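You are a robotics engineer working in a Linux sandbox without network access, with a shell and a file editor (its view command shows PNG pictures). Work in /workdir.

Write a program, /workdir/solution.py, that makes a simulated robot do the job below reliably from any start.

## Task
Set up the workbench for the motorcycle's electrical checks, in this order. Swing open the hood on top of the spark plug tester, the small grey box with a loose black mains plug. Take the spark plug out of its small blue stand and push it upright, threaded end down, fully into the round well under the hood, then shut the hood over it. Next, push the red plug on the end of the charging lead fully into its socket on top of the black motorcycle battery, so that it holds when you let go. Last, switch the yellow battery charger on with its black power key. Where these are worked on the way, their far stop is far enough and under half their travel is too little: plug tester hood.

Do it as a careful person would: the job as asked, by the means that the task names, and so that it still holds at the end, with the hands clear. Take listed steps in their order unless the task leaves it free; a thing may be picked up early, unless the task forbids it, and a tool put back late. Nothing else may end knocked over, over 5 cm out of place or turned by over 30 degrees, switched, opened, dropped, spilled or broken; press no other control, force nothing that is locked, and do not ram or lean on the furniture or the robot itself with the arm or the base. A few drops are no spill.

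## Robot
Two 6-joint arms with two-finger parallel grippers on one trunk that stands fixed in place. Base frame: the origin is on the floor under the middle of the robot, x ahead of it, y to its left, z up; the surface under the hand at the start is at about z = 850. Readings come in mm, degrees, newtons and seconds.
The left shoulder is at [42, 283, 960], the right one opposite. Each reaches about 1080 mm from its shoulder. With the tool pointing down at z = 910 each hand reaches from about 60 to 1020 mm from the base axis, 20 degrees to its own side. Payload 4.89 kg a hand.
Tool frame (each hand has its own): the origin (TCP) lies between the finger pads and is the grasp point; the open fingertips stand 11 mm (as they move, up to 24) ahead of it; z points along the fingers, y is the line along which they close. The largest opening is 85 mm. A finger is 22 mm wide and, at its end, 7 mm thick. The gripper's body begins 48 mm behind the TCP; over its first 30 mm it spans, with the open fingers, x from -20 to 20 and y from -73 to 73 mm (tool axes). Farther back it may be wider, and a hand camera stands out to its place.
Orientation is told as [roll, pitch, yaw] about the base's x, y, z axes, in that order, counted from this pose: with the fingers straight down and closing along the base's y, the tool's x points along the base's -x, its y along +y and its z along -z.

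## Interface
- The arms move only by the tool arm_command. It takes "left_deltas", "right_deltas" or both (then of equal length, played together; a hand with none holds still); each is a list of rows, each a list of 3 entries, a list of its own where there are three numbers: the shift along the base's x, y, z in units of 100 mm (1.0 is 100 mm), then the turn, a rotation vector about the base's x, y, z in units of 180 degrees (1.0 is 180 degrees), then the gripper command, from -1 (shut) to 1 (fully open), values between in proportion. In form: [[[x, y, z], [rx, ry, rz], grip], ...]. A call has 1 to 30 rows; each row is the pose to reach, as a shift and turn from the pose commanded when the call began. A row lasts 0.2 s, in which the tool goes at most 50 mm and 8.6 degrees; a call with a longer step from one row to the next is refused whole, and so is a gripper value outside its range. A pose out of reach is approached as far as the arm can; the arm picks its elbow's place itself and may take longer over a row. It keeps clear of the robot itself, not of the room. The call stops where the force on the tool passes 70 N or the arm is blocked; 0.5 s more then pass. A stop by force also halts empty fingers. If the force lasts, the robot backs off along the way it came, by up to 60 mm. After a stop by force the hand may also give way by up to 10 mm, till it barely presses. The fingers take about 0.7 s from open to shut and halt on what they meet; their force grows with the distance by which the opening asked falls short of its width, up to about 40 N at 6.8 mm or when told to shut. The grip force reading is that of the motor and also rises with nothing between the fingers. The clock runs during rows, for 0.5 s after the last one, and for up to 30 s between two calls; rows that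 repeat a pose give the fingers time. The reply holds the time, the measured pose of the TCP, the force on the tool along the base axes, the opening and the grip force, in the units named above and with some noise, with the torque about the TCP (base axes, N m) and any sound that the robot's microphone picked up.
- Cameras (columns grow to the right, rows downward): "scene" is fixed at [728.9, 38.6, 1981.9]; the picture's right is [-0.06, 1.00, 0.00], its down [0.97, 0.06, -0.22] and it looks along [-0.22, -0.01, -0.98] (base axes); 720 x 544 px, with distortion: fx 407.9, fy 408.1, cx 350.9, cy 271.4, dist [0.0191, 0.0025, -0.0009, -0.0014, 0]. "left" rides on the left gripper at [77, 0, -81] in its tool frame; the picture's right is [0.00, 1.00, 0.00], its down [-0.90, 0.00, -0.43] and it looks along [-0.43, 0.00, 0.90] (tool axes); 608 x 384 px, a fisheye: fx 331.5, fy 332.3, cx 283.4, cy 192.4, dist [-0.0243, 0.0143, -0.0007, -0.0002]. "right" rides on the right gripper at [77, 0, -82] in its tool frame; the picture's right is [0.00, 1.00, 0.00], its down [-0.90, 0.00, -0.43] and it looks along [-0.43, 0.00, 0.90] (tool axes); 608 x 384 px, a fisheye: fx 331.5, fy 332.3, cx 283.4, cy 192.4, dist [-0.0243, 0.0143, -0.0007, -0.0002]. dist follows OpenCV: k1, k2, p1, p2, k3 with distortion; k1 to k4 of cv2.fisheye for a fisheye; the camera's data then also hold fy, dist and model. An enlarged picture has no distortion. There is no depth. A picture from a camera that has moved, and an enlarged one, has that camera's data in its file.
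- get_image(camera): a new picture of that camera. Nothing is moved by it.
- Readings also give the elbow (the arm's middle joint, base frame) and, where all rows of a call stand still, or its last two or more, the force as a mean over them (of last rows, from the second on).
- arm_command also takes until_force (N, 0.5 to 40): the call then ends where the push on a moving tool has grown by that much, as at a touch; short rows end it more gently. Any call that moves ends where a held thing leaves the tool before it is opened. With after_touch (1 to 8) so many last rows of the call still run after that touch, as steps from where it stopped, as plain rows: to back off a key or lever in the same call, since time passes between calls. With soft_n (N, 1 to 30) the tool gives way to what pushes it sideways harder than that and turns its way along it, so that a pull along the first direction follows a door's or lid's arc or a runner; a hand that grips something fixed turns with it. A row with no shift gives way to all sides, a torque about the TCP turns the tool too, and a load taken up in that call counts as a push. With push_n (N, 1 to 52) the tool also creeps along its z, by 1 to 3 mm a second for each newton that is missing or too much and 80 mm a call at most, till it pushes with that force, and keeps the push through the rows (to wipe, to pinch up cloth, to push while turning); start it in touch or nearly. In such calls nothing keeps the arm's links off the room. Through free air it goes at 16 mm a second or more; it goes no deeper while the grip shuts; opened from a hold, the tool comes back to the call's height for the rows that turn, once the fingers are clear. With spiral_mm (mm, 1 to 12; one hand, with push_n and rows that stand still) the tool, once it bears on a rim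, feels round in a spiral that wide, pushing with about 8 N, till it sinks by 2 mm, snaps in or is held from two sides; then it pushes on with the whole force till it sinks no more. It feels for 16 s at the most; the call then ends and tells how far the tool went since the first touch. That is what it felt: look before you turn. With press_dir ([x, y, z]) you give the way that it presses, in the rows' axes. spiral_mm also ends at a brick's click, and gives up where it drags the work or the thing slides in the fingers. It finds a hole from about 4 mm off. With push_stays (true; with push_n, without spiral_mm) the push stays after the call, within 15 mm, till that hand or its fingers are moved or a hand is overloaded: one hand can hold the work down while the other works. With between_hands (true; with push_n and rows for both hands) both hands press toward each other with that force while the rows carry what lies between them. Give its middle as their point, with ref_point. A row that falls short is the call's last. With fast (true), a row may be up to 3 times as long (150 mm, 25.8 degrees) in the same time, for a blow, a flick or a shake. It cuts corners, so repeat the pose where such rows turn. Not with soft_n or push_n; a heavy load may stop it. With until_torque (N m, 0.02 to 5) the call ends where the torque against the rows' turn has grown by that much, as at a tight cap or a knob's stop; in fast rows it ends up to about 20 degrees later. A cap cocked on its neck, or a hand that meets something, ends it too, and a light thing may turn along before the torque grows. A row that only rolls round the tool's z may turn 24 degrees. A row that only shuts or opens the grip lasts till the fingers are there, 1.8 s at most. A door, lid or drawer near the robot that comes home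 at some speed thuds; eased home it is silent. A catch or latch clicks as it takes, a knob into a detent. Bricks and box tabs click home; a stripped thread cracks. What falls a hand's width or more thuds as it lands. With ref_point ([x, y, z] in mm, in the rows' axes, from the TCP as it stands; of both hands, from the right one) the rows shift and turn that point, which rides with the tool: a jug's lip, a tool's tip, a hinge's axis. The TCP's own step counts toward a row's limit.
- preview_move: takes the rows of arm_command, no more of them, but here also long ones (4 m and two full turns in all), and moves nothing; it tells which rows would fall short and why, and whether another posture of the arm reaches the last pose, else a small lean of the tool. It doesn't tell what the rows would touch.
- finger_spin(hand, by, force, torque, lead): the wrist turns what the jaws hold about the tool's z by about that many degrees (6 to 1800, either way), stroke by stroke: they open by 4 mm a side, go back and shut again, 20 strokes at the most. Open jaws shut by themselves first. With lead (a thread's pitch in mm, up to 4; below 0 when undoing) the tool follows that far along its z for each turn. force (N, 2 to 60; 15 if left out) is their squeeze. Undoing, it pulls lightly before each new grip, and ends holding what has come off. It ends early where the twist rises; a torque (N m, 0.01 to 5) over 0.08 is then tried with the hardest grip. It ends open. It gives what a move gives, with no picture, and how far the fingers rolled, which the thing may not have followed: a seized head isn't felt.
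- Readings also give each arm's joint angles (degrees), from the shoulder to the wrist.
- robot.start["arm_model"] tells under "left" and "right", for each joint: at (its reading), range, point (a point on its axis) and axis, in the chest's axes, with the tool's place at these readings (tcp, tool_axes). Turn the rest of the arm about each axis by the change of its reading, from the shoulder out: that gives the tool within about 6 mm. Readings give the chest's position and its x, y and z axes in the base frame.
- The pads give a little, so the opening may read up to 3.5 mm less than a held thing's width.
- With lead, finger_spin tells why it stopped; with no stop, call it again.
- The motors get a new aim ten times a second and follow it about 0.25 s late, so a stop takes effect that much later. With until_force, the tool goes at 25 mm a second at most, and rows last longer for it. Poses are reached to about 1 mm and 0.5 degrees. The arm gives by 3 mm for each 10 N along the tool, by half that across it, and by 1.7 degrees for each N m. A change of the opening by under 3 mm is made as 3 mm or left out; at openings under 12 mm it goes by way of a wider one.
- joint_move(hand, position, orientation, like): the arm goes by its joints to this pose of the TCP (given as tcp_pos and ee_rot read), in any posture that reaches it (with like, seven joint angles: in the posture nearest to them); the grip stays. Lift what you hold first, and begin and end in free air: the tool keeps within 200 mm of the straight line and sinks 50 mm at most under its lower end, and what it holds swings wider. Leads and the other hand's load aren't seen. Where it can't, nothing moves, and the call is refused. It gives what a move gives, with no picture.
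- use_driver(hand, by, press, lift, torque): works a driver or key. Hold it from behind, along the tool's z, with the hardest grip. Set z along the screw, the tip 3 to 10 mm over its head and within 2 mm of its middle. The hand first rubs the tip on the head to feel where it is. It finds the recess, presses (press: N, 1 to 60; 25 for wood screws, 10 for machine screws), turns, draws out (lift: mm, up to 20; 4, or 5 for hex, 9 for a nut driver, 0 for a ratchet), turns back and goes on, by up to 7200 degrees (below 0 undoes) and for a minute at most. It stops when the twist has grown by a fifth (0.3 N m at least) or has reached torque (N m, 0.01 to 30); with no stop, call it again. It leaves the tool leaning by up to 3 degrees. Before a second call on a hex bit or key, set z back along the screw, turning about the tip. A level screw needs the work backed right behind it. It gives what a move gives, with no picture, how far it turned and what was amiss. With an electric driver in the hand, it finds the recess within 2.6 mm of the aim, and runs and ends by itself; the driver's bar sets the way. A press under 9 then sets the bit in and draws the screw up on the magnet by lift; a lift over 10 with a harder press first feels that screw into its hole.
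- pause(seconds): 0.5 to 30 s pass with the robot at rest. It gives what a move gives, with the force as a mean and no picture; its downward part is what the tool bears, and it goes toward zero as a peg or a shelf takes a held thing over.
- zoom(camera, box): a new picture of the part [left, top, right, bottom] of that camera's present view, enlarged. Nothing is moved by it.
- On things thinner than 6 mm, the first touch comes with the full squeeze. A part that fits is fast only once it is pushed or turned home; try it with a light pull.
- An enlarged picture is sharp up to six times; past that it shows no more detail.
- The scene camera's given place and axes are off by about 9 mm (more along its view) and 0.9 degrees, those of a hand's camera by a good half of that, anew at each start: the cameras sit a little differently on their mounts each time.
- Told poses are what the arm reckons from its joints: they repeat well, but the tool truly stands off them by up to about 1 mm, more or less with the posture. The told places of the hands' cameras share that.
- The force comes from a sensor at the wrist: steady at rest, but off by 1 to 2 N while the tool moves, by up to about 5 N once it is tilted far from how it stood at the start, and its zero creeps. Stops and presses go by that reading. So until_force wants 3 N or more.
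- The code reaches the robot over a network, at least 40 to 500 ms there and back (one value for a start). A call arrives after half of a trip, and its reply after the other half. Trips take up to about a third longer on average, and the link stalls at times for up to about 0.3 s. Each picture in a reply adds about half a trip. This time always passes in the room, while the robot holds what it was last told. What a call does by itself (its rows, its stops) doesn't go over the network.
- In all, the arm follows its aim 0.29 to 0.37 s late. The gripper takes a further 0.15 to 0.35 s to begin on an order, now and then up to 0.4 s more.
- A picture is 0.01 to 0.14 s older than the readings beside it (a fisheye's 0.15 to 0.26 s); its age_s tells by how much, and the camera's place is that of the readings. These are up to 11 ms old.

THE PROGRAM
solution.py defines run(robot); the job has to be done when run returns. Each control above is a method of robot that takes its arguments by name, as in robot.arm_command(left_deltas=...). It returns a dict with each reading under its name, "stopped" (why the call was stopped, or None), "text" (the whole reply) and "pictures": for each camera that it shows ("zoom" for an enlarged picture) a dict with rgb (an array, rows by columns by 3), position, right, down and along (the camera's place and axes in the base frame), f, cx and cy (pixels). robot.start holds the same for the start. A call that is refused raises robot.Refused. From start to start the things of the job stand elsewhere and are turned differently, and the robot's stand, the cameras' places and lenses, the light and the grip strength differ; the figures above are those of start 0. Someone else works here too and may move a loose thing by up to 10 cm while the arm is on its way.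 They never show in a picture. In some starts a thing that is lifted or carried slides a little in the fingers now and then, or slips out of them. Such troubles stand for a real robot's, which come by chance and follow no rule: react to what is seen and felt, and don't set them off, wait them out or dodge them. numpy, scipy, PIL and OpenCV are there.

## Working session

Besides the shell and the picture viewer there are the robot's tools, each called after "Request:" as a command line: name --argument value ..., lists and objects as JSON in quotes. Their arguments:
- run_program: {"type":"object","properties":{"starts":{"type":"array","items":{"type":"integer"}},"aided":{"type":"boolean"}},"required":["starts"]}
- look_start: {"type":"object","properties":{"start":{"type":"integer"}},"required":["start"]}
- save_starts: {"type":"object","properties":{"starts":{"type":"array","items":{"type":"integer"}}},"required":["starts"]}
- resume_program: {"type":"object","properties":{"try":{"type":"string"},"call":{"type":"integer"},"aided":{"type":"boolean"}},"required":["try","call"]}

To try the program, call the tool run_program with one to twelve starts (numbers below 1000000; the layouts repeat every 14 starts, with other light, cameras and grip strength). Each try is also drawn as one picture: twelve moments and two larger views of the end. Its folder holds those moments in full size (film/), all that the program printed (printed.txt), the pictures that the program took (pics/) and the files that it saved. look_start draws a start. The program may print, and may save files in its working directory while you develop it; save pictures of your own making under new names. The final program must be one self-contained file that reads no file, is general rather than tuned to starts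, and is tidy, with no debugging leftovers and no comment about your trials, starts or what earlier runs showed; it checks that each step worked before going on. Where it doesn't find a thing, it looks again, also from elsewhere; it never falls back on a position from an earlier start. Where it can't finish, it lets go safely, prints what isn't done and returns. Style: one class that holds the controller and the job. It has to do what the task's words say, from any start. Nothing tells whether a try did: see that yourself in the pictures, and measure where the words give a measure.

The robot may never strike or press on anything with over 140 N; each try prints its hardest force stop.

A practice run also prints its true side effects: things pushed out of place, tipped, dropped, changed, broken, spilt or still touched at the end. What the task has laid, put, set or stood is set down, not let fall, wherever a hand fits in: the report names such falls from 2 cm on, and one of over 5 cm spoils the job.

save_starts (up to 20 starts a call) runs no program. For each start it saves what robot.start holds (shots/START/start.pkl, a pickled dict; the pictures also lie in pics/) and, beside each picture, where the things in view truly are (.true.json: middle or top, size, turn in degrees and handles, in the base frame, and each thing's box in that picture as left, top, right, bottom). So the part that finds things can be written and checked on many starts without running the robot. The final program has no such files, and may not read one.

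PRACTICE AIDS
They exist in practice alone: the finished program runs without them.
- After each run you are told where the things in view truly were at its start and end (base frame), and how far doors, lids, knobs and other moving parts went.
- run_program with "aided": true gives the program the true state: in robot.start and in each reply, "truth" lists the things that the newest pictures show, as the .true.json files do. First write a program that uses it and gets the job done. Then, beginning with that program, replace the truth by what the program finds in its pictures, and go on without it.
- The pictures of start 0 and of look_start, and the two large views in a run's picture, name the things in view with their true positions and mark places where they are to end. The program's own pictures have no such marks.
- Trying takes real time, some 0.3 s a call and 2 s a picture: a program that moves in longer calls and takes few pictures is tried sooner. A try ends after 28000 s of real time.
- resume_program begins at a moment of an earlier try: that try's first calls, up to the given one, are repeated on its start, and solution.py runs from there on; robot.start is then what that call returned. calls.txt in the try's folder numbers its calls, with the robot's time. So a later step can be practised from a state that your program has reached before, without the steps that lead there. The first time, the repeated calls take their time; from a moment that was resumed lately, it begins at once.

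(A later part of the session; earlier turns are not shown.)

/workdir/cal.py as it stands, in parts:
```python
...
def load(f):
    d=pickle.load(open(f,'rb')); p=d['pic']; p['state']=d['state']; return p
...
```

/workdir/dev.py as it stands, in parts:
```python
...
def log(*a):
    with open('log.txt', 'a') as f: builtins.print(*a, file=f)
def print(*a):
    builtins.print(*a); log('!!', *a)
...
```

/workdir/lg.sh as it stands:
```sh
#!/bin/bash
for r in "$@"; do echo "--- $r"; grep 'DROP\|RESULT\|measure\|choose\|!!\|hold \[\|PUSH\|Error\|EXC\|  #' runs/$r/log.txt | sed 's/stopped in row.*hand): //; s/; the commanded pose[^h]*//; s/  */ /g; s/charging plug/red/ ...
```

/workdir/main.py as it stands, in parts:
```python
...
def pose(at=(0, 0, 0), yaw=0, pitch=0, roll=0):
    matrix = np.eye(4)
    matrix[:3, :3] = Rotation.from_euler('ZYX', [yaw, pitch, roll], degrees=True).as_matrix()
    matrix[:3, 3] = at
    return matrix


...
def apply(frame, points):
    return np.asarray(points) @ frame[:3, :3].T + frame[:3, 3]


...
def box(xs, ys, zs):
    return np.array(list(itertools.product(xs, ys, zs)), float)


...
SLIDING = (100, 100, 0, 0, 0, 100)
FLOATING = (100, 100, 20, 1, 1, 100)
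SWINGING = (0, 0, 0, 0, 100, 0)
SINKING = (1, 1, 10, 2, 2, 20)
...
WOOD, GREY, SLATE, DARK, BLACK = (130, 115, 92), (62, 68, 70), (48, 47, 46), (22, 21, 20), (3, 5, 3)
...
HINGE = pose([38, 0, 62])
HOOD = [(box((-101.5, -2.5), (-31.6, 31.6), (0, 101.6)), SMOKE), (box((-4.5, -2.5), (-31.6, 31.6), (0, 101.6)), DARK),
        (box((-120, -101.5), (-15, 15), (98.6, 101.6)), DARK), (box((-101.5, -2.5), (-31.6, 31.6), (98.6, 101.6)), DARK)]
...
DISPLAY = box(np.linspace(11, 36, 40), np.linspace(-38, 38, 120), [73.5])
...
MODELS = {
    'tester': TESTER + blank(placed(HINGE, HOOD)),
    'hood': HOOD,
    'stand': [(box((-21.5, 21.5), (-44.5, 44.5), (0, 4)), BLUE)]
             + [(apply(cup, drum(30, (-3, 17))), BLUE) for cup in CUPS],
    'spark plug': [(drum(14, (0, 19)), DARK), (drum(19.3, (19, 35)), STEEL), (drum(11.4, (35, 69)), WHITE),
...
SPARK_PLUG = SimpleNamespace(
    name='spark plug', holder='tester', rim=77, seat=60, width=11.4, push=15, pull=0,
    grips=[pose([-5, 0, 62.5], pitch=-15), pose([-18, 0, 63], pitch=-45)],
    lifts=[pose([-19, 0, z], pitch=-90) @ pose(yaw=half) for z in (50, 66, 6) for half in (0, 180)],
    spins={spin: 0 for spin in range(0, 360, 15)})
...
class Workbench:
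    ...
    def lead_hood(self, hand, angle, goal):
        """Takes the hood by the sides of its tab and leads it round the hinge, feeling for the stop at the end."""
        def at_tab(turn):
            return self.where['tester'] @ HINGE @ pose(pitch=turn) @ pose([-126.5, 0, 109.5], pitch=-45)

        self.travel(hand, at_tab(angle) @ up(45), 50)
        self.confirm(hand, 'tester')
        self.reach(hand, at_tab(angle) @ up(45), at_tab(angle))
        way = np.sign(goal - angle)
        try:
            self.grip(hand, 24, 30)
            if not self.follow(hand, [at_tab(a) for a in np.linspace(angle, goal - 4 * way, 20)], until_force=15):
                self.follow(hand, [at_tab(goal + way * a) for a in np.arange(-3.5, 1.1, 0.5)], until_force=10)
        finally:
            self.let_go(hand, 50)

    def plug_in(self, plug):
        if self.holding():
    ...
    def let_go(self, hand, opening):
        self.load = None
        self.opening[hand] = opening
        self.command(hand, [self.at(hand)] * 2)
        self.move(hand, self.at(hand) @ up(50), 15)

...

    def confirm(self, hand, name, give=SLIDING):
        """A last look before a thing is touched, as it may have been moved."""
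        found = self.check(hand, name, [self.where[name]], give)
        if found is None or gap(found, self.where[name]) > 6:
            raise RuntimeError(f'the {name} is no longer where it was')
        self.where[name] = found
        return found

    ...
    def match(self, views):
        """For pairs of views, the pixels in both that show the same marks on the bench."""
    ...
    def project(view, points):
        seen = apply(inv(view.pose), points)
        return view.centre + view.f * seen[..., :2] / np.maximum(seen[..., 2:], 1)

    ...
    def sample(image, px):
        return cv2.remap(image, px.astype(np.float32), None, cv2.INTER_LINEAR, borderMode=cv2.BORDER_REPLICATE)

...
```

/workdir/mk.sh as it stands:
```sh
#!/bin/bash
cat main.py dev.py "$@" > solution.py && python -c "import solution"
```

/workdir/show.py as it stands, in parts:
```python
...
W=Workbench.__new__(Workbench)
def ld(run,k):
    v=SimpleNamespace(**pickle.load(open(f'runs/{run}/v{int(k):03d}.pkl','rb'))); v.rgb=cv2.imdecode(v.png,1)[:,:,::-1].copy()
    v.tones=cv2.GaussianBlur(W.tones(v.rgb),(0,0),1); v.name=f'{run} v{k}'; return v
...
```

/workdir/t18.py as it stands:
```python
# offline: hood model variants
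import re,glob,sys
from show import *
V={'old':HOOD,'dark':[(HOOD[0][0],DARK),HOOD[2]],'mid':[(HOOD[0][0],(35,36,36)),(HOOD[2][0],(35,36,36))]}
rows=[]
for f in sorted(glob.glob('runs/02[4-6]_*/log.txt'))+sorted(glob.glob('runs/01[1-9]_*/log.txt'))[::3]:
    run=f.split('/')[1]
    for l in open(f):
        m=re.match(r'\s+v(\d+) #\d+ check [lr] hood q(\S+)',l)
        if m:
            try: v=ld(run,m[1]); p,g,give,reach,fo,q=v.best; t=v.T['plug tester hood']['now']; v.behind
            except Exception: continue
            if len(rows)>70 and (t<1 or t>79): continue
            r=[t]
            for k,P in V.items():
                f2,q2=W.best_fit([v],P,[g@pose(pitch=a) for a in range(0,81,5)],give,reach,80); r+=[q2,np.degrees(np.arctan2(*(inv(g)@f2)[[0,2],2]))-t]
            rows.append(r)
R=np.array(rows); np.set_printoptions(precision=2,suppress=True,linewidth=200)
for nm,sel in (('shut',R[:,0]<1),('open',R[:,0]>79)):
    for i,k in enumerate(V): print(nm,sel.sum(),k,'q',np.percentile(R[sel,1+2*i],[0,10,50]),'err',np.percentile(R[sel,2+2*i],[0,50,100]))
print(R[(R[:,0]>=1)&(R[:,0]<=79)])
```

View /workdir/tmp/a.png

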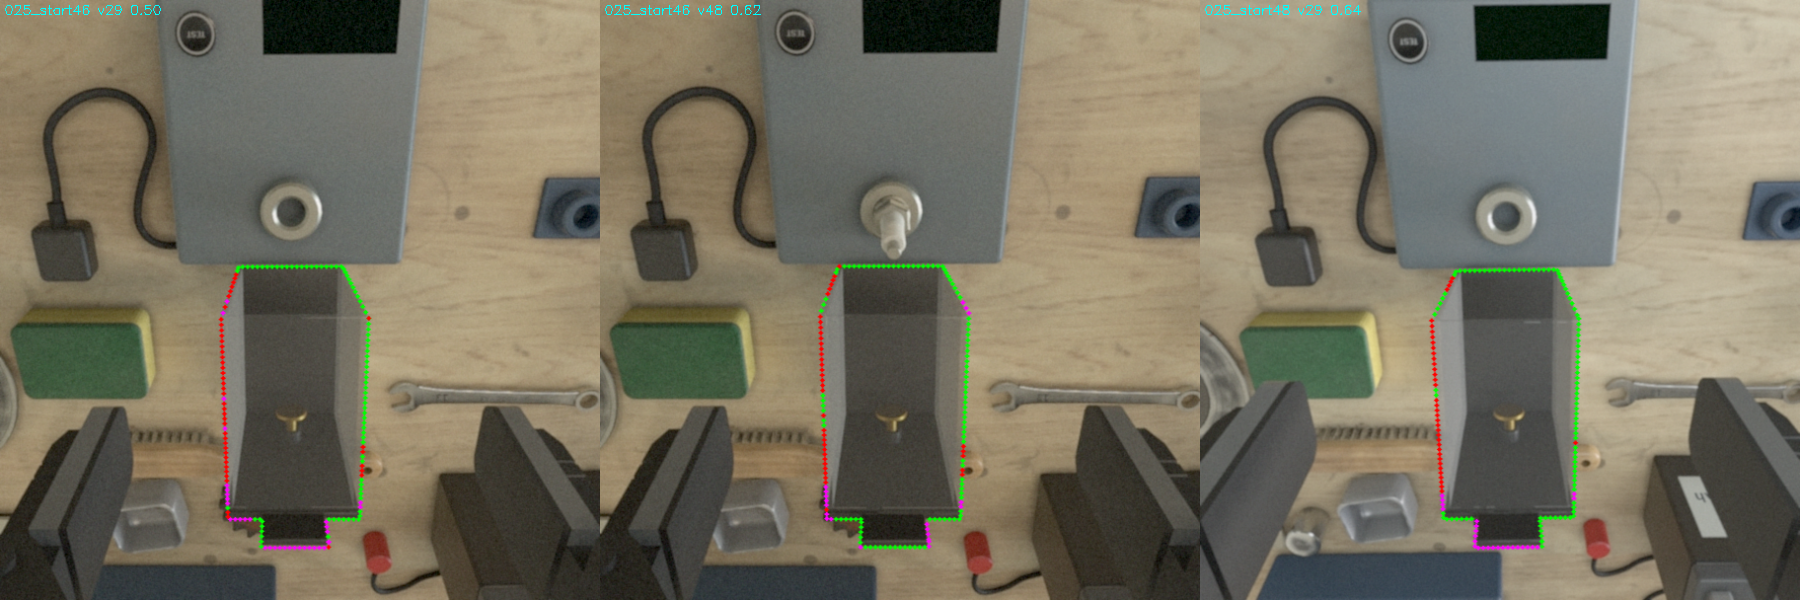

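```bash
cd /workdir; python - <<'E'
s=open('t18.py').read()
a=s.index("V={"); b=s.index("\n",a)
s=s[:a]+"""V={f'{w}/{t}':[HOOD[0],(box((-4.5,-2.5),(-w,w),(0,101.6)),DARK),HOOD[2],(box((-101.5,-2.5),(-t,t),(98.6,101.6)),DARK)] for w,t in ((29.6,31.6),(29,31.6),(28.4,31.6),(29,31))}"""+s[b:]
open('t18.py','w').write(s)
E
python t18.py
```

```text
shut 35 29.6/31.6 q [0.84 0.94 0.99] err [-0.3   0.04  0.27]
shut 35 29/31.6 q [0.84 0.94 0.99] err [-0.3   0.04  0.27]
shut 35 28.4/31.6 q [0.84 0.94 0.99] err [-0.3   0.04  0.27]
shut 35 29/31 q [0.5  0.58 0.72] err [-0.3   0.02  4.93]
open 36 29.6/31.6 q [0.66 0.68 0.77] err [-0.67  0.04  1.19]
open 36 29/31.6 q [0.69 0.75 0.79] err [-1.75 -0.27  0.61]
open 36 28.4/31.6 q [0.61 0.74 0.78] err [-1.84 -0.54  0.62]
open 36 29/31 q [0.68 0.72 0.76] err [-1.28 -0.32  0.67]
[]
```

```bash
cd /workdir; sed -i 's/for w,t in (.*}/for w,t in ((29.2,31.6),(29,31))}/; s/range(0,81,5)\],give,/range(0,81,5)],(0,2,0,0,100,0),/' t18.py; python t18.py
```

```text
shut 35 29.2/31.6 q [0.95 0.97 0.99] err [-0.29  0.04  0.26]
shut 35 29/31 q [0.5  0.53 0.7 ] err [-0.29  0.03  4.91]
open 36 29.2/31.6 q [0.72 0.75 0.79] err [-1.24 -0.11  0.43]
open 36 29/31 q [0.69 0.73 0.77] err [-1.4  -0.3   0.37]
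[]
```

```bash
cd /workdir; python - <<'E'
s=open('main.py').read()
def sub(a,b):
    global s
    assert s.count(a)==1,(a,s.count(a)); s=s.replace(a,b)
sub("(box((-4.5, -2.5), (-31.6, 31.6), (0, 101.6)), DARK)","(box((-4.5, -2.5), (-29.2, 29.2), (0, 101.6)), DARK)")
sub("SWINGING = (0, 0, 0, 0, 100, 0)","SWINGING = (0, 2, 0, 0, 100, 0)")
sub("FLOATING = (","STANDING = (100, 100, 1.5, 0, 0, 100)\nFLOATING = (")
sub("def confirm(self, hand, name, give=SLIDING):","def confirm(self, hand, name, give=STANDING):")
sub("""        finally:
            self.let_go(hand, 50)
""","""        finally:
            self.models['tester'] = MODELS['tester']
            self.let_go(hand, 50)
""")
open('main.py','w').write(s)
E
awk 'length>120{print FILENAME": "FNR": "length}' main.py; python -m pyflakes main.py 2>&1 | head; cat exfault3.py; cat ed.py
```

```text
main.py: 128: 123
main.py: 133: 121
python3.13: No module named pyflakes


class Fault(Dev):
    """The whole job, with the red plug let slip twice and the spark plug once, anywhere on the way."""
    def plug_in(s, plug):
        if not hasattr(s, 'rng'):
            s.rng = np.random.default_rng(int(abs(s.lens['scene']['position'][0]) * 10)); s.left = {'spark plug': 1, 'charging plug': 2}; s.first = {}
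        super().plug_in(plug); log('RESULT in', plug.name)
    def pick(s, plug, grips):
        s.first.setdefault(plug.name, s.where[plug.name]); super().pick(plug, grips)
    def carry(s):
        super().carry()
        hand, plug = s.load.hand, s.load.plug
        if s.left[plug.name]:
            spark = plug is SPARK_PLUG
            a = s.first[plug.name][:2, 3]; b = s.where[plug.holder][:2, 3] + [-20, 20] * np.array(spark)
            t = np.clip(s.rng.choice([s.rng.uniform(-.1, .1), s.rng.uniform(.8, 1.1)]) if spark else s.rng.uniform(.3, 1.1), 0, 1); foot = s.at(hand) @ s.load.hold
            goal = pose([*(a + t * (b - a) - foot[:2, 3] + s.rng.uniform(-3, 3, 2)), 10]) @ s.at(hand); s.travel(hand, goal, height=BENCH)
            rows = s.rows(hand, [s.at(hand)] * 3)
            for r in rows[hand + '_deltas']: r[2] = -0.1
            s.reading = s.robot.arm_command(**rows); s.left[plug.name] -= 1; log('DROP', plug.name, f'{t:.2f}', goal[:3, 3] - [0, 0, BENCH])
            s.command(hand, [s.at(hand)] * 2)
Dev = Fault
import re,sys
class Ed:
    def __init__(s,f='main.py'): s.f=f; s.t=open(f).read()
    def sub(s,a,b):
        assert s.t.count(a)==1,(s.t.count(a),a); s.t=s.t.replace(a,b)
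    def method(s,name,text):
        m=re.search(r'(    @staticmethod\n)?    def %s\(.*?\n(?=\n    def |\n    @|\n    # |\n\ndef )'%name,s.t,re.S); assert m,name
        s.t=s.t[:m.start()]+text.lstrip('\n')+s.t[m.end()+(0 if text else 1):]
    def save(s): open(s.f,'w').write(s.t)
```

```bash
cd /workdir; cat > exfault4.py <<'E'


class Fault(Dev):
    """Each thing seems moved as the hand sets off for it."""
    def shove(s, key, *names):
        if not hasattr(s, 'rng'):
            s.rng = np.random.default_rng(int(abs(s.lens['scene']['position'][0]) * 10)); s.done = set()
        if key in s.done: return
        s.done.add(key); a, d, turn = s.rng.uniform(0, 7), s.rng.choice([15, 40, 70, 100]), s.rng.uniform(-20, 20)
        c = s.where[names[0]][:3, 3].copy()
        for name in names: s.where[name] = pose(c + [d * np.cos(a), d * np.sin(a), 0], turn) @ pose(-c) @ s.where[name]
        log('DROP shove', key, names, np.array([d * np.cos(a), d * np.sin(a), turn]))
    def lead_hood(s, hand, angle, goal):
        s.shove(f'hood{goal}', 'tester'); super().lead_hood(hand, angle, goal)
    def pick(s, plug, grips):
        s.shove('pick' + plug.name, *(['stand', 'spark plug'] if plug is SPARK_PLUG else [plug.name])); super().pick(plug, grips)
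    def carry(s):
        s.shove('carry' + s.load.plug.name, s.load.plug.holder); super().carry()
    def press(s, hand, name, point, depth):
        s.shove('press' + name, name); super().press(hand, name, point, depth)
Dev = Fault
E
./mk.sh exfault4.py
```

```text
(no output)
```

Request:
run_program --starts '[56,58,60,67]' --aided true

```text
start 56: the program ran to its end; ended at 661 s after 450 calls; force stops 0; side effects: none; picture: runs/027_start56/film.png
truly, at the start (base frame, mm): plug tester hood middle [385.0, -50.0, 973.0], turned to -0.0 degrees (shut 0.0, open 80.0); spark plug middle [420.0, 193.0, 896.0], turned -90.0 degrees; motorcycle battery middle [682.0, 155.0, 921.0], turned -85.0 degrees; charger power key middle [935.0, 108.0, 924.0], slid to -0.0 (shut 0.0, open 2.0); plug test key middle [310.0, -99.0, 911.0], slid to -0.0 (shut 0.0, open 2.0); spark plug stand middle [420.0, 170.0, 861.0], turned -90.0 degrees; spark plug tester middle [364.0, -50.0, 889.0], turned -90.0 degrees; copper paste tin middle [525.0, 260.0, 863.0], turned -90.0 degrees; spark plug tester plug middle [440.0, -200.0, 871.0], turned -90.0 degrees; spark plug tester cord middle [391.0, -159.0, 868.0]
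truly, at the end (base frame, mm): plug tester hood middle [385.0, -50.0, 973.0], turned to -0.0 degrees (shut 0.0, open 80.0); spark plug middle [398.0, -50.0, 951.0], turned -87.0 degrees; plug tester well top [400.0, -50.0, 910.0], turned -90.0 degrees; motorcycle battery middle [682.0, 155.0, 921.0], turned -85.0 degrees; charger power key middle [935.0, 108.0, 924.0], slid to -0.0 (shut 0.0, open 2.0); measuring jug middle [530.0, -570.0, 922.0], turned -90.0 degrees; lid middle [540.0, -750.0, 1065.0], turned -180.0 degrees; charging plug middle [682.0, 156.0, 993.0], turned -133.0 degrees; bronze bush middle [720.0, 350.0, 890.0], slid to 0.0 (shut 0.0, open 26.0); brake disc middle [570.0, -370.0, 852.0], turned -90.0 degrees; press ram middle [910.0, 390.0, 1045.0], slid to 0.0 (shut 0.0, open 36.0); radiator cap middle [635.0, 330.0, 856.0], turned -90.0 degrees; red workshop rag middle [600.0, 554.0, 855.0], its own corners [[470.0, 679.0, 853.0], [472.0, 432.0, 855.0], [729.0, 433.0, 853.0], [730.0, 680.0, 854.0]], 97% lying open; copper paste tin middle [525.0, 260.0, 863.0], turned -90.0 degrees; suspension rocker middle [720.0, 350.0, 864.0], turned -90.0 degrees; M10 hex bolt middle [670.0, -563.0, 858.0], turned -10.0 degrees
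truly, parts that move: plug tester hood turns from 0 (shut) to 80 (open) degrees: -0 at the start, -0 to 80 on the way, -0 at the end; charger power key slides from 0 (shut) to 2 (open) mm: -0 at the start, -0 to 1.5 on the way, -0 at the end; plug test key slides from 0 (shut) to 2 (open) mm: -0 at the start, -0 to -0 on the way, -0 at the end; bronze bush slides from 0 (shut) to 26 (open) mm: 0 at the start, 0 to 0 on the way, 0 at the end; press ram slides from 0 (shut) to 36 (open) mm: 0 at the start, 0 to 0 on the way, 0 at the end; press lever turns from 0 (shut) to 114 (open) degrees: 0 at the start, 0 to 0 on the way, 0 at the end; bath timer dial turns from 0 (shut) to 90 (open) degrees: 0 at the start, 0 to 0 on the way, 0 at the end; bath start key slides from 0 (shut) to 2 (open) mm: -0 at the start, -0 to -0 on the way, -0 at the end
Could not open the tester's hood: the tester is no longer where it was
Could not push the spark plug into the well: the spark plug is no longer where it was
Could not push the spark plug into the well: the tester is no longer where it was
Could not shut the tester's hood: the tester is no longer where it was
Could not push the charging plug into the battery: the charging plug is no longer where it was
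Could not push the charging plug into the battery: the battery is no longer where it was
Could not switch the charger on: the charger is no longer where it was
The workbench is set up.

start 58: the program ran to its end; ended at 634 s after 457 calls; force stops 0; side effects: none; picture: runs/027_start58/film.png
truly, at the start (base frame, mm): plug tester hood middle [385.0, -100.0, 973.0], turned to -0.0 degrees (shut 0.0, open 80.0); spark plug middle [420.0, 143.0, 896.0], turned -90.0 degrees; motorcycle battery middle [690.0, 87.0, 921.0], turned -179.0 degrees; charger power key middle [935.0, 58.0, 924.0], slid to -0.0 (shut 0.0, open 2.0); plug test key middle [310.0, -149.0, 911.0], slid to -0.0 (shut 0.0, open 2.0); spark plug tester middle [364.0, -100.0, 889.0], turned -90.0 degrees; spark plug tester cord middle [391.0, -209.0, 868.0]; spark plug tester plug middle [440.0, -250.0, 871.0], turned -90.0 degrees; sponge middle [530.0, -255.0, 866.0]; spark plug stand middle [420.0, 120.0, 861.0], turned -90.0 degrees
truly, at the end (base frame, mm): plug tester hood middle [392.0, -106.0, 973.0], turned to -0.0 degrees (shut 0.0, open 80.0); spark plug middle [405.0, -107.0, 951.0], turned -98.0 degrees; plug tester well top [407.0, -108.0, 910.0], turned -96.0 degrees; motorcycle battery middle [690.0, 87.0, 921.0], turned -179.0 degrees; charger power key middle [935.0, 58.0, 924.0], slid to -0.0 (shut 0.0, open 2.0); measuring jug middle [530.0, -620.0, 922.0], turned -90.0 degrees; brake disc middle [570.0, -420.0, 852.0], turned -90.0 degrees; red workshop rag middle [600.0, 504.0, 855.0], its own corners [[470.0, 629.0, 853.0], [472.0, 382.0, 855.0], [729.0, 383.0, 853.0], [730.0, 630.0, 854.0]], 97% lying open; press ram middle [910.0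, 340.0, 1045.0], slid to 0.0 (shut 0.0, open 36.0); bronze bush middle [720.0, 300.0, 890.0], slid to 0.0 (shut 0.0, open 26.0); lid middle [540.0, -800.0, 1065.0], turned -180.0 degrees; sponge middle [530.0, -255.0, 866.0]; radiator cap middle [635.0, 280.0, 856.0], turned -90.0 degrees; spark plug tester plug middle [439.0, -250.0, 871.0], turned -87.0 degrees; brake pad middle [740.0, -375.0, 855.0], turned -90.0 degrees; suspension rocker middle [720.0, 300.0, 864.0], turned -90.0 degrees
truly, parts that move: plug tester hood turns from 0 (shut) to 80 (open) degrees: -0 at the start, -0 to 80 on the way, -0 at the end; charger power key slides from 0 (shut) to 2 (open) mm: -0 at the start, -0 to 1.4 on the way, -0 at the end; plug test key slides from 0 (shut) to 2 (open) mm: -0 at the start, -0 to -0 on the way, -0 at the end; press ram slides from 0 (shut) to 36 (open) mm: 0 at the start, 0 to 0 on the way, 0 at the end; bronze bush slides from 0 (shut) to 26 (open) mm: 0 at the start, 0 to 0 on the way, 0 at the end; bath start key slides from 0 (shut) to 2 (open) mm: -0 at the start, -0 to -0 on the way, -0 at the end; bath timer dial turns from 0 (shut) to 90 (open) degrees: 0 at the start, 0 to 0 on the way, 0 at the end; high tension contact slides from 0 (shut) to 5 (open) mm: -0 at the start, -0 to -0 on the way, -0 at the end
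Could not open the tester's hood: the tester is no longer where it was
Could not push the spark plug into the well: the spark plug is no longer where it was
Could not push the spark plug into the well: the tester is no longer where it was
Could not shut the tester's hood: the tester is no longer where it was
Could not push the charging plug into the battery: the charging plug is no longer where it was
Could not push the charging plug into the battery: the battery is no longer where it was
Could not switch the charger on: the charger is no longer where it was
The workbench is set up.

start 60: the program ran to its end; ended at 749 s after 455 calls; force stops 0; side effects: none; picture: runs/027_start60/film.png
truly, at the start (base frame, mm): plug tester hood middle [385.0, -50.0, 973.0], turned to -0.0 degrees (shut 0.0, open 80.0); spark plug middle [420.0, 193.0, 896.0], turned -90.0 degrees; plug tester well top [400.0, -50.0, 910.0], turned -90.0 degrees; motorcycle battery middle [705.0, 162.0, 921.0], turned 92.0 degrees; charger power key middle [935.0, 108.0, 924.0], slid to -0.0 (shut 0.0, open 2.0); plug test key middle [310.0, -99.0, 911.0], slid to -0.0 (shut 0.0, open 2.0); spark plug tester middle [364.0, -50.0, 889.0], turned -90.0 degrees; spark plug tester cord middle [391.0, -159.0, 868.0]; spark plug tester plug middle [440.0, -200.0, 871.0], turned -90.0 degrees; sponge middle [530.0, -205.0, 866.0]; spark plug stand middle [420.0, 170.0, 861.0], turned -90.0 degrees; copper paste tin middle [525.0, 260.0, 863.0], turned -90.0 degrees; wire brush middle [625.0, -110.0, 870.0], turned -90.0 degrees
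truly, at the end (base frame, mm): plug tester hood middle [385.0, -50.0, 973.0], turned to -0.0 degrees (shut 0.0, open 80.0); spark plug middle [398.0, -50.0, 951.0], turned -102.0 degrees; plug tester well top [400.0, -50.0, 910.0], turned -90.0 degrees; motorcycle battery middle [705.0, 162.0, 921.0], turned 91.0 degrees; charger power key middle [935.0, 108.0, 924.0], slid to -0.0 (shut 0.0, open 2.0); measuring jug middle [530.0, -570.0, 922.0], turned -90.0 degrees; lid middle [540.0, -750.0, 1065.0], turned -180.0 degrees; charging plug middle [705.0, 162.0, 993.0], turned -135.0 degrees; bronze bush middle [720.0, 350.0, 890.0], slid to 0.0 (shut 0.0, open 26.0); brake disc middle [570.0, -370.0, 852.0], turned -90.0 degrees; press ram middle [910.0, 390.0, 1045.0], slid to 0.0 (shut 0.0, open 36.0); radiator cap middle [635.0, 330.0, 856.0], turned -90.0 degrees; red workshop rag middle [600.0, 554.0, 855.0], its own corners [[470.0, 679.0, 853.0], [472.0, 432.0, 855.0], [729.0, 433.0, 853.0], [730.0, 680.0, 854.0]], 97% lying open; copper paste tin middle [525.0, 260.0, 863.0], turned -90.0 degrees; suspension rocker middle [720.0, 350.0, 864.0], turned -90.0 degrees; press lever middle [986.0, 340.0, 1190.0], turned to 0.0 degrees (shut 0.0, open 114.0)
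truly, parts that move: plug tester hood turns from 0 (shut) to 80 (open) degrees: -0 at the start, -0 to 80 on the way, -0 at the end; charger power key slides from 0 (shut) to 2 (open) mm: -0 at the start, -0 to 1.4 on the way, -0 at the end; plug test key slides from 0 (shut) to 2 (open) mm: -0 at the start, -0 to -0 on the way, -0 at the end; bronze bush slides from 0 (shut) to 26 (open) mm: 0 at the start, 0 to 0 on the way, 0 at the end; press ram slides from 0 (shut) to 36 (open) mm: 0 at the start, 0 to 0 on the way, 0 at the end; press lever turns from 0 (shut) to 114 (open) degrees: 0 at the start, 0 to 0 on the way, 0 at the end; bath timer dial turns from 0 (shut) to 90 (open) degrees: 0 at the start, 0 to 0 on the way, 0 at the end; bath start key slides from 0 (shut) to 2 (open) mm: -0 at the start, -0 to -0 on the way, -0 at the end
Could not open the tester's hood: the tester is no longer where it was
Could not push the spark plug into the well: the spark plug is no longer where it was
Could not push the spark plug into the well: the tester is no longer where it was
Could not shut the tester's hood: the tester is no longer where it was
Could not push the charging plug into the battery: the charging plug is no longer where it was
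Could not push the charging plug into the battery: the battery is no longer where it was
Could not switch the charger on: the charger is no longer where it was
The workbench is set up.

start 67: the program ran to its end; ended at 807 s after 447 calls; force stops 0; side effects: none; picture: runs/027_start67/film.png
truly, at the start (base frame, mm): plug tester hood middle [385.0, -50.0, 973.0], turned to -0.0 degrees (shut 0.0, open 80.0); spark plug middle [420.0, 192.0, 896.0], turned -90.0 degrees; plug tester well top [400.0, -50.0, 910.0], turned -90.0 degrees; motorcycle battery middle [685.0, 150.0, 921.0], turned -178.0 degrees; charger power key middle [935.0, 108.0, 924.0], slid to -0.0 (shut 0.0, open 2.0); plug test key middle [310.0, -99.0, 911.0], slid to -0.0 (shut 0.0, open 2.0); copper paste tin middle [525.0, 260.0, 863.0], turned -90.0 degrees; spark plug tester middle [364.0, -50.0, 889.0], turned -90.0 degrees; spark plug stand middle [420.0, 170.0, 861.0], turned -90.0 degrees; spanner middle [580.0, 120.0, 854.0], turned -90.0 degrees; spark plug tester cord middle [391.0, -159.0, 868.0]; radiator cap middle [635.0, 330.0, 856.0], turned -90.0 degrees; spark plug tester plug middle [440.0, -200.0, 871.0], turned -90.0 degrees; bronze bush middle [720.0, 350.0, 890.0], slid to 0.0 (shut 0.0, open 26.0); suspension rocker middle [720.0, 350.0, 864.0], turned -90.0 degrees; sponge middle [530.0, -205.0, 866.0]
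truly, at the end (base frame, mm): plug tester hood middle [397.0, -62.0, 973.0], turned to -0.0 degrees (shut 0.0, open 80.0); spark plug middle [409.0, -64.0, 951.0], turned -104.0 degrees; plug tester well top [411.0, -64.0, 910.0], turned -100.0 degrees; motorcycle battery middle [685.0, 150.0, 921.0], turned -178.0 degrees; charger power key middle [935.0, 108.0, 924.0], slid to -0.0 (shut 0.0, open 2.0); measuring jug middle [530.0, -570.0, 922.0], turned -90.0 degrees; lid middle [540.0, -750.0, 1065.0], turned 180.0 degrees; charging plug middle [685.0, 150.0, 993.0], turned -119.0 degrees; bronze bush middle [720.0, 350.0, 890.0], slid to 0.0 (shut 0.0, open 26.0); brake disc middle [570.0, -370.0, 852.0], turned -90.0 degrees; press ram middle [910.0, 390.0, 1045.0], slid to 0.0 (shut 0.0, open 36.0); radiator cap middle [635.0, 330.0, 856.0], turned -90.0 degrees; red workshop rag middle [600.0, 554.0, 855.0], its own corners [[470.0, 679.0, 853.0], [472.0, 432.0, 855.0], [729.0, 432.0, 853.0], [730.0, 680.0, 854.0]], 97% lying open; copper paste tin middle [525.0, 260.0, 863.0], turned -90.0 degrees; suspension rocker middle [720.0, 350.0, 864.0], turned -90.0 degrees; press lever middle [986.0, 340.0, 1190.0], turned to 0.0 degrees (shut 0.0, open 114.0)
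truly, parts that move: plug tester hood turns from 0 (shut) to 80 (open) degrees: -0 at the start, -0 to 80 on the way, -0 at the end; charger power key slides from 0 (shut) to 2 (open) mm: -0 at the start, -0 to 1.5 on the way, -0 at the end; plug test key slides from 0 (shut) to 2 (open) mm: -0 at the start, -0 to -0 on the way, -0 at the end; bronze bush slides from 0 (shut) to 26 (open) mm: 0 at the start, 0 to 0 on the way, 0 at the end; press ram slides from 0 (shut) to 36 (open) mm: 0 at the start, 0 to 0 on the way, 0 at the end; press lever turns from 0 (shut) to 114 (open) degrees: 0 at the start, 0 to 0 on the way, 0 at the end; bath timer dial turns from 0 (shut) to 90 (open) degrees: 0 at the start, 0 to 0 on the way, 0 at the end; bath start key slides from 0 (shut) to 2 (open) mm: -0 at the start, -0 to -0 on the way, -0 at the end
Could not open the tester's hood: the tester is no longer where it was
Could not push the spark plug into the well: the spark plug is no longer where it was
Could not push the spark plug into the well: the tester is no longer where it was
Could not shut the tester's hood: the tester is no longer where it was
Could not push the charging plug into the battery: the charging plug is no longer where it was
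Could not push the charging plug into the battery: the battery is no longer where it was
Could not switch the charger on: the place is out of reach
The workbench is set up.
```

```bash
cd /workdir; for r in 027_start58 027_start67; do echo $r; grep 'tester q\|DROP\|!!\|  #\|choose\|charging plug q' runs/$r/log.txt | sed 's/stopped in row.*hand): //; s/; the commanded pose[^h]*//; s/  */ /g' | cut -c1-125 | sed -n '4,32p'; done; grep 'charging plug q' runs/027_start58/log.txt | tail -1
```

```text
027_start58
 v25 #72 check r tester q0.99 [ 399.2 -100.1 850.5] [0. 0. 0.] err [-0.8 -0.1]
DROP shove hood80 ('tester',) [ 42.7 -55.4 -11.1]
 v27 #79 check r tester q0.05 NO [ 438.9 -160.5 850.4] [-17.6 0. 0. ] err [ 38.9 -60.5]
!! Could not open the tester's hood: the tester is no longer where it was
 v29 #85 check r tester q0.97 [399.5 -99.7 850. ] [0.1 0. 0. ] err [-0.5 0.3]
 v31 #91 check r tester q0.99 [ 399.1 -100. 850. ] [0. 0. 0.] err [-0.9 0. ]
 v32 #95 check r tester q0.99 [ 398.8 -100. 850.5] [0. 0. 0.] err [-1.2 0. ]
 v34 #102 check r tester q0.96 [399. -99.9 850.5] [0.1 0. 0. ] err [-1. 0.1]
 v35 #113 check r tester q0.99 [399.2 -99.9 850.8] [0.1 0. 0. ] err [-0.8 0.1]
 v38 #121 check r tester q0.98 [ 399.1 -100. 850. ] [0.1 0. 0. ] err [-0.9 0. ]
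DROP shove pickspark plug ('stand', 'spark plug') [66.1 23.1 1.6]
 choose left [480.1 165.6 918.8] [ 0.5 -15. 0. ] clear 20.9
!! Could not push the spark plug into the well: the spark plug is no longer where it was
 v47 #154 check r tester q0.97 [399.3 -99.8 850. ] [0.1 0. 0. ] err [-0.7 0.2]
 choose left [415.1 142.6 918.3] [ 2.8 -15. 0. ] clear 20.4
DROP shove carryspark plug ('tester',) [ 37.7 -13.3 -18.7]
 choose left [ 432.2 -111.3 1004.4] [-18.6 -15.1 0.2] clear 11.5
 v58 #196 check l tester q0.09 NO [ 440.8 -113.7 849.7] [-19. 0. 0.] err [33.8 -5.7]
!! Could not push the spark plug into the well: the tester is no longer where it was
 v60 #202 check l tester q0.97 [ 406.6 -107.4 850. ] [-5.7 0. 0. ] err [-0.4 0.6]
 choose left [ 401.8 -106.9 1004.1] [ -5.7 -15.1 0.4] clear 11.4
 v62 #210 check l tester q0.94 [ 406.7 -107.6 850.1] [-5.7 0. 0. ] err [-0.3 0.4]
 v63 #213 check l tester q0.95 [ 406.7 -107.8 850.5] [-5.7 0. 0. ] err [-0.3 0.2]
 #215 l [ 402.1 -107.3 973.3] [ 0.7 -14.8 -5.6] F [ 0.3 -0.3 1.6] w 12.0 touch
 #216 l [ 401.8 -107.8 973.1] [ 0.7 -15.3 -5.6] F [-0.8 1.6 15.8] w 12.0 PUSH 
 v64 #221 check l tester q0.95 [ 407. -107.6 850.2] [-5.7 0. 0. ] err [-0. 0.4]
 v65 #228 check l tester q0.89 [ 406.6 -107.7 850.8] [-5.7 0. 0. ] err [-0.4 0.3]
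 v68 #238 check r tester q0.88 [ 405.9 -107.7 850. ] [-5.8 0. 0. ] err [-1.1 0.3]
 v69 #242 check r tester q0.89 [ 405.9 -107.7 850.7] [-5.7 0. 0. ] err [-1.1 0.3]
027_start67
 v25 #72 check r tester q0.98 [399.8 -50.4 850.5] [0. 0. 0.] err [-0.2 -0.4]
DROP shove hood80 ('tester',) [-100. 2.8 2.2]
 v27 #79 check r tester q0.24 NO [307.8 -50.3 850.8] [0. 0. 0.] err [-92.2 -0.3]
!! Could not open the tester's hood: the tester is no longer where it was
 v29 #85 check r tester q0.97 [400.1 -50. 850. ] [0. 0. 0.] err [ 0.1 -0. ]
 v31 #91 check r tester q0.99 [399.7 -49.9 850. ] [-0.1 0. 0. ] err [-0.3 0.1]
 v32 #95 check r tester q0.98 [399.9 -50.1 850.6] [-0.1 0. 0. ] err [-0.1 -0.1]
 v34 #102 check r tester q0.95 [400.2 -50.1 851. ] [0. 0. 0.] err [ 0.2 -0.1]
 v35 #113 check r tester q0.98 [400.7 -50. 850.7] [0. 0. 0.] err [-0.3 -0. ]
 v38 #121 check r tester q0.98 [400.7 -49.9 850. ] [0. 0. 0.] err [-0.3 0.1]
DROP shove pickspark plug ('stand', 'spark plug') [ 37.6 13.7 -19.8]
 choose left [460.2 205.4 918.2] [ -6. -15. 0.] clear 20.3
!! Could not push the spark plug into the well: the spark plug is no longer where it was
 v47 #154 check r tester q0.98 [400.6 -50.5 850. ] [-0. 0. 0.] err [-0.4 -0.5]
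 choose left [415.2 191.9 918. ] [ 3.5 -15. -0. ] clear 20.1
DROP shove carryspark plug ('tester',) [70. -1. 6.1]
 choose left [ 465.1 -51.6 1005.1] [ 6.1 -15.2 -0.3] clear 11.3
 v56 #190 check l tester q0.08 NO [477.9 -53.5 850.2] [3.9 0. 0. ] err [66.9 11.5]
!! Could not push the spark plug into the well: the tester is no longer where it was
 v58 #196 check l tester q0.98 [411.2 -64.5 850. ] [-10.5 0. 0. ] err [0.2 0.5]
 v60 #202 check l tester q0.99 [410.9 -64.5 850. ] [-10.4 0. 0. ] err [-0.1 0.5]
 choose left [ 405.7 -63.3 1004.9] [-10.4 -15.2 -0. ] clear 11.3
 v62 #210 check l tester q0.94 [410.9 -64.3 850.2] [-10.4 0. 0. ] err [-0.1 0.7]
 v63 #213 check l tester q0.96 [411. -64.5 850.4] [-10.5 0. 0. ] err [-0. 0.5]
 #215 l [405.9 -63.5 973.7] [ 0. -15.4 -10.6] F [ 0.1 -0.4 0.3] w 11.9 touch
 #216 l [406.4 -64.2 973.4] [ -0.2 -15.7 -10.6] F [-0.7 0.4 14. ] w 11.9 PUSH 
 v64 #222 check l tester q0.95 [411.1 -64.4 850.2] [-10.4 0. 0. ] err [0.1 0.6]
 v65 #229 check l tester q0.92 [411.1 -64.3 851. ] [-10.4 0. 0. ] err [0.1 0.7]
 v68 #239 check r tester q0.89 [410.9 -64.6 850. ] [-10.5 0. 0. ] err [-0.1 0.4]
  v108 #403 check l charging plug q0.76  [689.6  87.  979.9] [-46.9  -0.1   0.1] err [-0.4 -0.   1.9] tilt 1
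```

```bash
cd /workdir; cat > exfault5.py <<'E'


TRIES = 2
class Fault(Dev):
    """Pushing home never works for one of the plugs."""
    def push_home(s):
        if (s.load.plug is SPARK_PLUG) == (s.where['tester'][1, 3] > -25): raise RuntimeError('harness')
        super().push_home()
Dev = Fault
E
./mk.sh exfault5.py
```

```text
(no output)
```

Request:
run_program --starts '[64,70]' --aided true

```text
start 64: the program ran to its end; ended at 250 s after 165 calls; force stops 0; side effects: none; picture: runs/028_start64/film.png
truly, at the start (base frame, mm): plug tester hood middle [385.0, 0.0, 973.0], turned to -0.0 degrees (shut 0.0, open 80.0); spark plug middle [420.0, 242.0, 896.0], turned -90.0 degrees; plug tester well top [400.0, 0.0, 910.0], turned -90.0 degrees; motorcycle battery middle [681.0, 233.0, 921.0], turned -103.0 degrees; charger power key middle [935.0, 158.0, 924.0], slid to -0.0 (shut 0.0, open 2.0); plug test key middle [310.0, -49.0, 911.0], slid to -0.0 (shut 0.0, open 2.0); spark plug tester middle [364.0, 0.0, 889.0], turned -90.0 degrees; spark plug tester cord middle [391.0, -109.0, 868.0]; spark plug tester plug middle [440.0, -150.0, 871.0], turned -90.0 degrees; copper paste tin middle [525.0, 310.0, 863.0], turned -90.0 degrees; spark plug stand middle [420.0, 220.0, 861.0], turned -90.0 degrees; sponge middle [530.0, -155.0, 866.0]; radiator cap middle [635.0, 380.0, 856.0], turned -90.0 degrees; wire brush middle [625.0, -60.0, 870.0], turned -90.0 degrees; spanner middle [580.0, 170.0, 854.0], turned -90.0 degrees
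truly, at the end (base frame, mm): plug tester hood middle [489.0, 0.0, 975.0], turned to 80.0 degrees (shut 0.0, open 80.0); spark plug middle [420.0, 243.0, 896.0], turned -91.0 degrees; plug tester well top [400.0, 0.0, 910.0], turned -90.0 degrees; motorcycle battery middle [681.0, 233.0, 921.0], turned -103.0 degrees; charger power key middle [935.0, 158.0, 924.0], slid to -0.0 (shut 0.0, open 2.0); lid middle [540.0, -700.0, 1065.0], turned 180.0 degrees; measuring jug middle [530.0, -520.0, 922.0], turned -90.0 degrees; bronze bush middle [720.0, 400.0, 890.0], slid to 0.0 (shut 0.0, open 26.0); press ram middle [910.0, 440.0, 1045.0], slid to 0.0 (shut 0.0, open 36.0); radiator cap middle [635.0, 380.0, 856.0], turned -90.0 degrees; copper paste tin middle [525.0, 310.0, 863.0], turned -90.0 degrees; brake disc middle [570.0, -320.0, 852.0], turned -90.0 degrees; motor oil bottle middle [540.0, -700.0, 961.0], turned 180.0 degrees; M10 hex bolt middle [670.0, -514.0, 858.0], turned -10.0 degrees; suspension rocker middle [720.0, 400.0, 864.0], turned -90.0 degrees; press lever middle [986.0, 390.0, 1190.0], turned to 0.0 degrees (shut 0.0, open 114.0)
truly, parts that move: plug tester hood turns from 0 (shut) to 80 (open) degrees: -0 at the start, -0 to 80 on the way, 80 at the end; charger power key slides from 0 (shut) to 2 (open) mm: -0 at the start, -0 to -0 on the way, -0 at the end; plug test key slides from 0 (shut) to 2 (open) mm: -0 at the start, -0 to -0 on the way, -0 at the end; bronze bush slides from 0 (shut) to 26 (open) mm: 0 at the start, 0 to 0 on the way, 0 at the end; press ram slides from 0 (shut) to 36 (open) mm: 0 at the start, 0 to 0 on the way, 0 at the end; press lever turns from 0 (shut) to 114 (open) degrees: 0 at the start, 0 to 0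 on the way, 0 at the end; bath timer dial turns from 0 (shut) to 90 (open) degrees: 0 at the start, 0 to 0 on the way, 0 at the end; bath start key slides from 0 (shut) to 2 (open) mm: -0 at the start, -0 to -0 on the way, -0 at the end
Could not push the spark plug into the well: harness
Could not push the spark plug into the well: harness
Not done: push the spark plug into the well; shut the tester's hood; push the charging plug into the battery; switch the charger on

start 70: the program ran to its end; ended at 411 s after 261 calls; force stops 0; side effects: none; picture: runs/028_start70/film.png
truly, at the start (base frame, mm): plug tester hood middle [385.0, -50.0, 973.0], turned to -0.0 degrees (shut 0.0, open 80.0); spark plug middle [420.0, 192.0, 896.0], turned -90.0 degrees; motorcycle battery middle [682.0, 155.0, 921.0], turned -85.0 degrees; charger power key middle [935.0, 108.0, 924.0], slid to -0.0 (shut 0.0, open 2.0); plug test key middle [310.0, -99.0, 911.0], slid to -0.0 (shut 0.0, open 2.0); spark plug tester middle [364.0, -50.0, 889.0], turned -90.0 degrees; spark plug tester plug middle [440.0, -200.0, 871.0], turned -90.0 degrees; spark plug tester cord middle [391.0, -159.0, 868.0]; spark plug stand middle [420.0, 170.0, 861.0], turned -90.0 degrees
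truly, at the end (base frame, mm): plug tester hood middle [385.0, -50.0, 973.0], turned to -0.0 degrees (shut 0.0, open 80.0); spark plug middle [398.0, -51.0, 951.0], turned -86.0 degrees; plug tester well top [400.0, -50.0, 910.0], turned -90.0 degrees; motorcycle battery middle [682.0, 155.0, 921.0], turned -85.0 degrees; charger power key middle [935.0, 108.0, 924.0], slid to -0.0 (shut 0.0, open 2.0); measuring jug middle [530.0, -570.0, 922.0], turned -90.0 degrees; lid middle [540.0, -750.0, 1065.0], turned 180.0 degrees; bronze bush middle [720.0, 350.0, 890.0], slid to 0.0 (shut 0.0, open 26.0); brake disc middle [570.0, -370.0, 852.0], turned -90.0 degrees; press ram middle [910.0, 390.0, 1045.0], slid to 0.0 (shut 0.0, open 36.0); radiator cap middle [635.0, 330.0, 856.0], turned -90.0 degrees; red workshop rag middle [600.0, 554.0, 855.0], its own corners [[470.0, 679.0, 853.0], [472.0, 432.0, 855.0], [729.0, 432.0, 853.0], [730.0, 680.0, 854.0]], 97% lying open; copper paste tin middle [525.0, 260.0, 863.0], turned -90.0 degrees; suspension rocker middle [720.0, 350.0, 864.0], turned -90.0 degrees; press lever middle [986.0, 340.0, 1190.0], turned to 0.0 degrees (shut 0.0, open 114.0); M10 hex bolt middle [670.0, -564.0, 858.0], turned -10.0 degrees
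truly, parts that move: plug tester hood turns from 0 (shut) to 80 (open) degrees: -0 at the start, -0 to 80 on the way, -0 at the end; charger power key slides from 0 (shut) to 2 (open) mm: -0 at the start, -0 to -0 on the way, -0 at the end; plug test key slides from 0 (shut) to 2 (open) mm: -0 at the start, -0 to -0 on the way, -0 at the end; bronze bush slides from 0 (shut) to 26 (open) mm: 0 at the start, 0 to 0 on the way, 0 at the end; press ram slides from 0 (shut) to 36 (open) mm: 0 at the start, 0 to 0 on the way, 0 at the end; press lever turns from 0 (shut) to 114 (open) degrees: 0 at the start, 0 to 0 on the way, 0 at the end; bath timer dial turns from 0 (shut) to 90 (open) degrees: 0 at the start, 0 to 0 on the way, 0 at the end; bath start key slides from 0 (shut) to 2 (open) mm: -0 at the start, -0 to -0 on the way, -0 at the end
Could not push the charging plug into the battery: harness
Could not push the charging plug into the battery: harness
Not done: push the charging plug into the battery; switch the charger on
```

View /workdir/runs/028_start70/film.png

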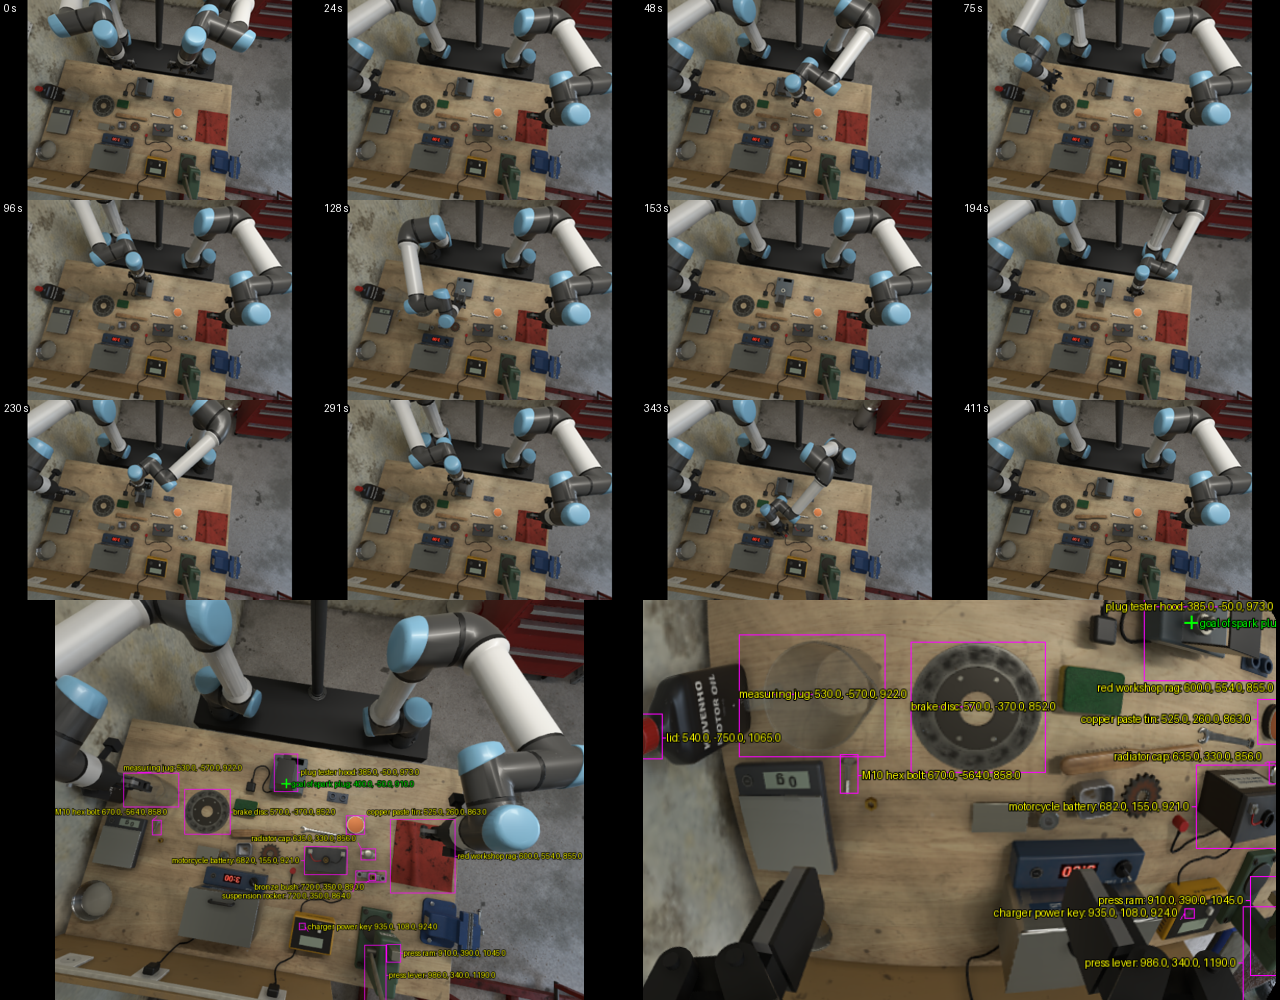

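```bash
cd /workdir; tail -5 runs/028_start70/log.txt | cut -c1-160; sed -n 120,160p main.py | cat -n | awk 'length>125'
```

```text
  v67 #251 check l battery q0.71  [683.  155.1 850.5] [94.8  0.   0. ] err [1.  0.1]
!! Could not push the charging plug into the battery: harness
== #252 let go and take the hands away
   #257 l [740.   26.1 886.4] [ -0.2 -50.   43.8] F [0.6 0.2 3.7] w 23.2  stopped in row 13 (left hand): touch; the commanded pose now lies on t
!! Not done: push the charging plug into the battery; switch the charger on
     9	TESTER = [(rounded((-111.5, 39.4), (-69.7, 69.7), (2.5, 60), 5), GREY), (box((-105.7, -80.4), (-14.8, 54.5), [60]), BLACK),
    14	        (box((-120, -101.5), (-15, 15), (98.6, 101.6)), DARK), (box((-101.5, -2.5), (-31.6, 31.6), (98.6, 101.6)), DARK)]
    36	# A loose plug is looked for standing and lying, on the bench and on top of its holder: pairs of pose and ground colour.
```

```bash
cd /workdir; cat > t22.py <<'E'
import re,glob
from show import *
out={True:[],False:[]}
for f in sorted(glob.glob('runs/0[12]*_*/log.txt')):
    run=f.split('/')[1]
    for l in open(f):
        m=re.match(r'\s+v(\d+) lit (\w+)',l)
        if m:
            try: v=ld(run,m[1]); w=ld(run,int(m[1])-1).best[4]
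            except Exception: continue
            pts=apply(w,DISPLAY); sh=W.sample(v.tones,W.project(v,pts)[None])[0,:,0]; d=np.percentile(sh,70)-sh
            out[m[2]=='True'].append((np.mean(d>.4),np.percentile(d,98),run,m[1]))
for k,o in out.items():
    a=np.array([x[:2] for x in o]); print(k,len(o),np.percentile(a,[0,5,50,95,100],axis=0).T.round(3))
E
python t22.py
```

```text
True 23 [[0.328 0.332 0.359 0.371 0.373]
 [1.428 1.452 1.485 1.521 1.526]]
False 27 [[0.    0.    0.    0.    0.   ]
 [0.02  0.021 0.03  0.04  0.042]]
```

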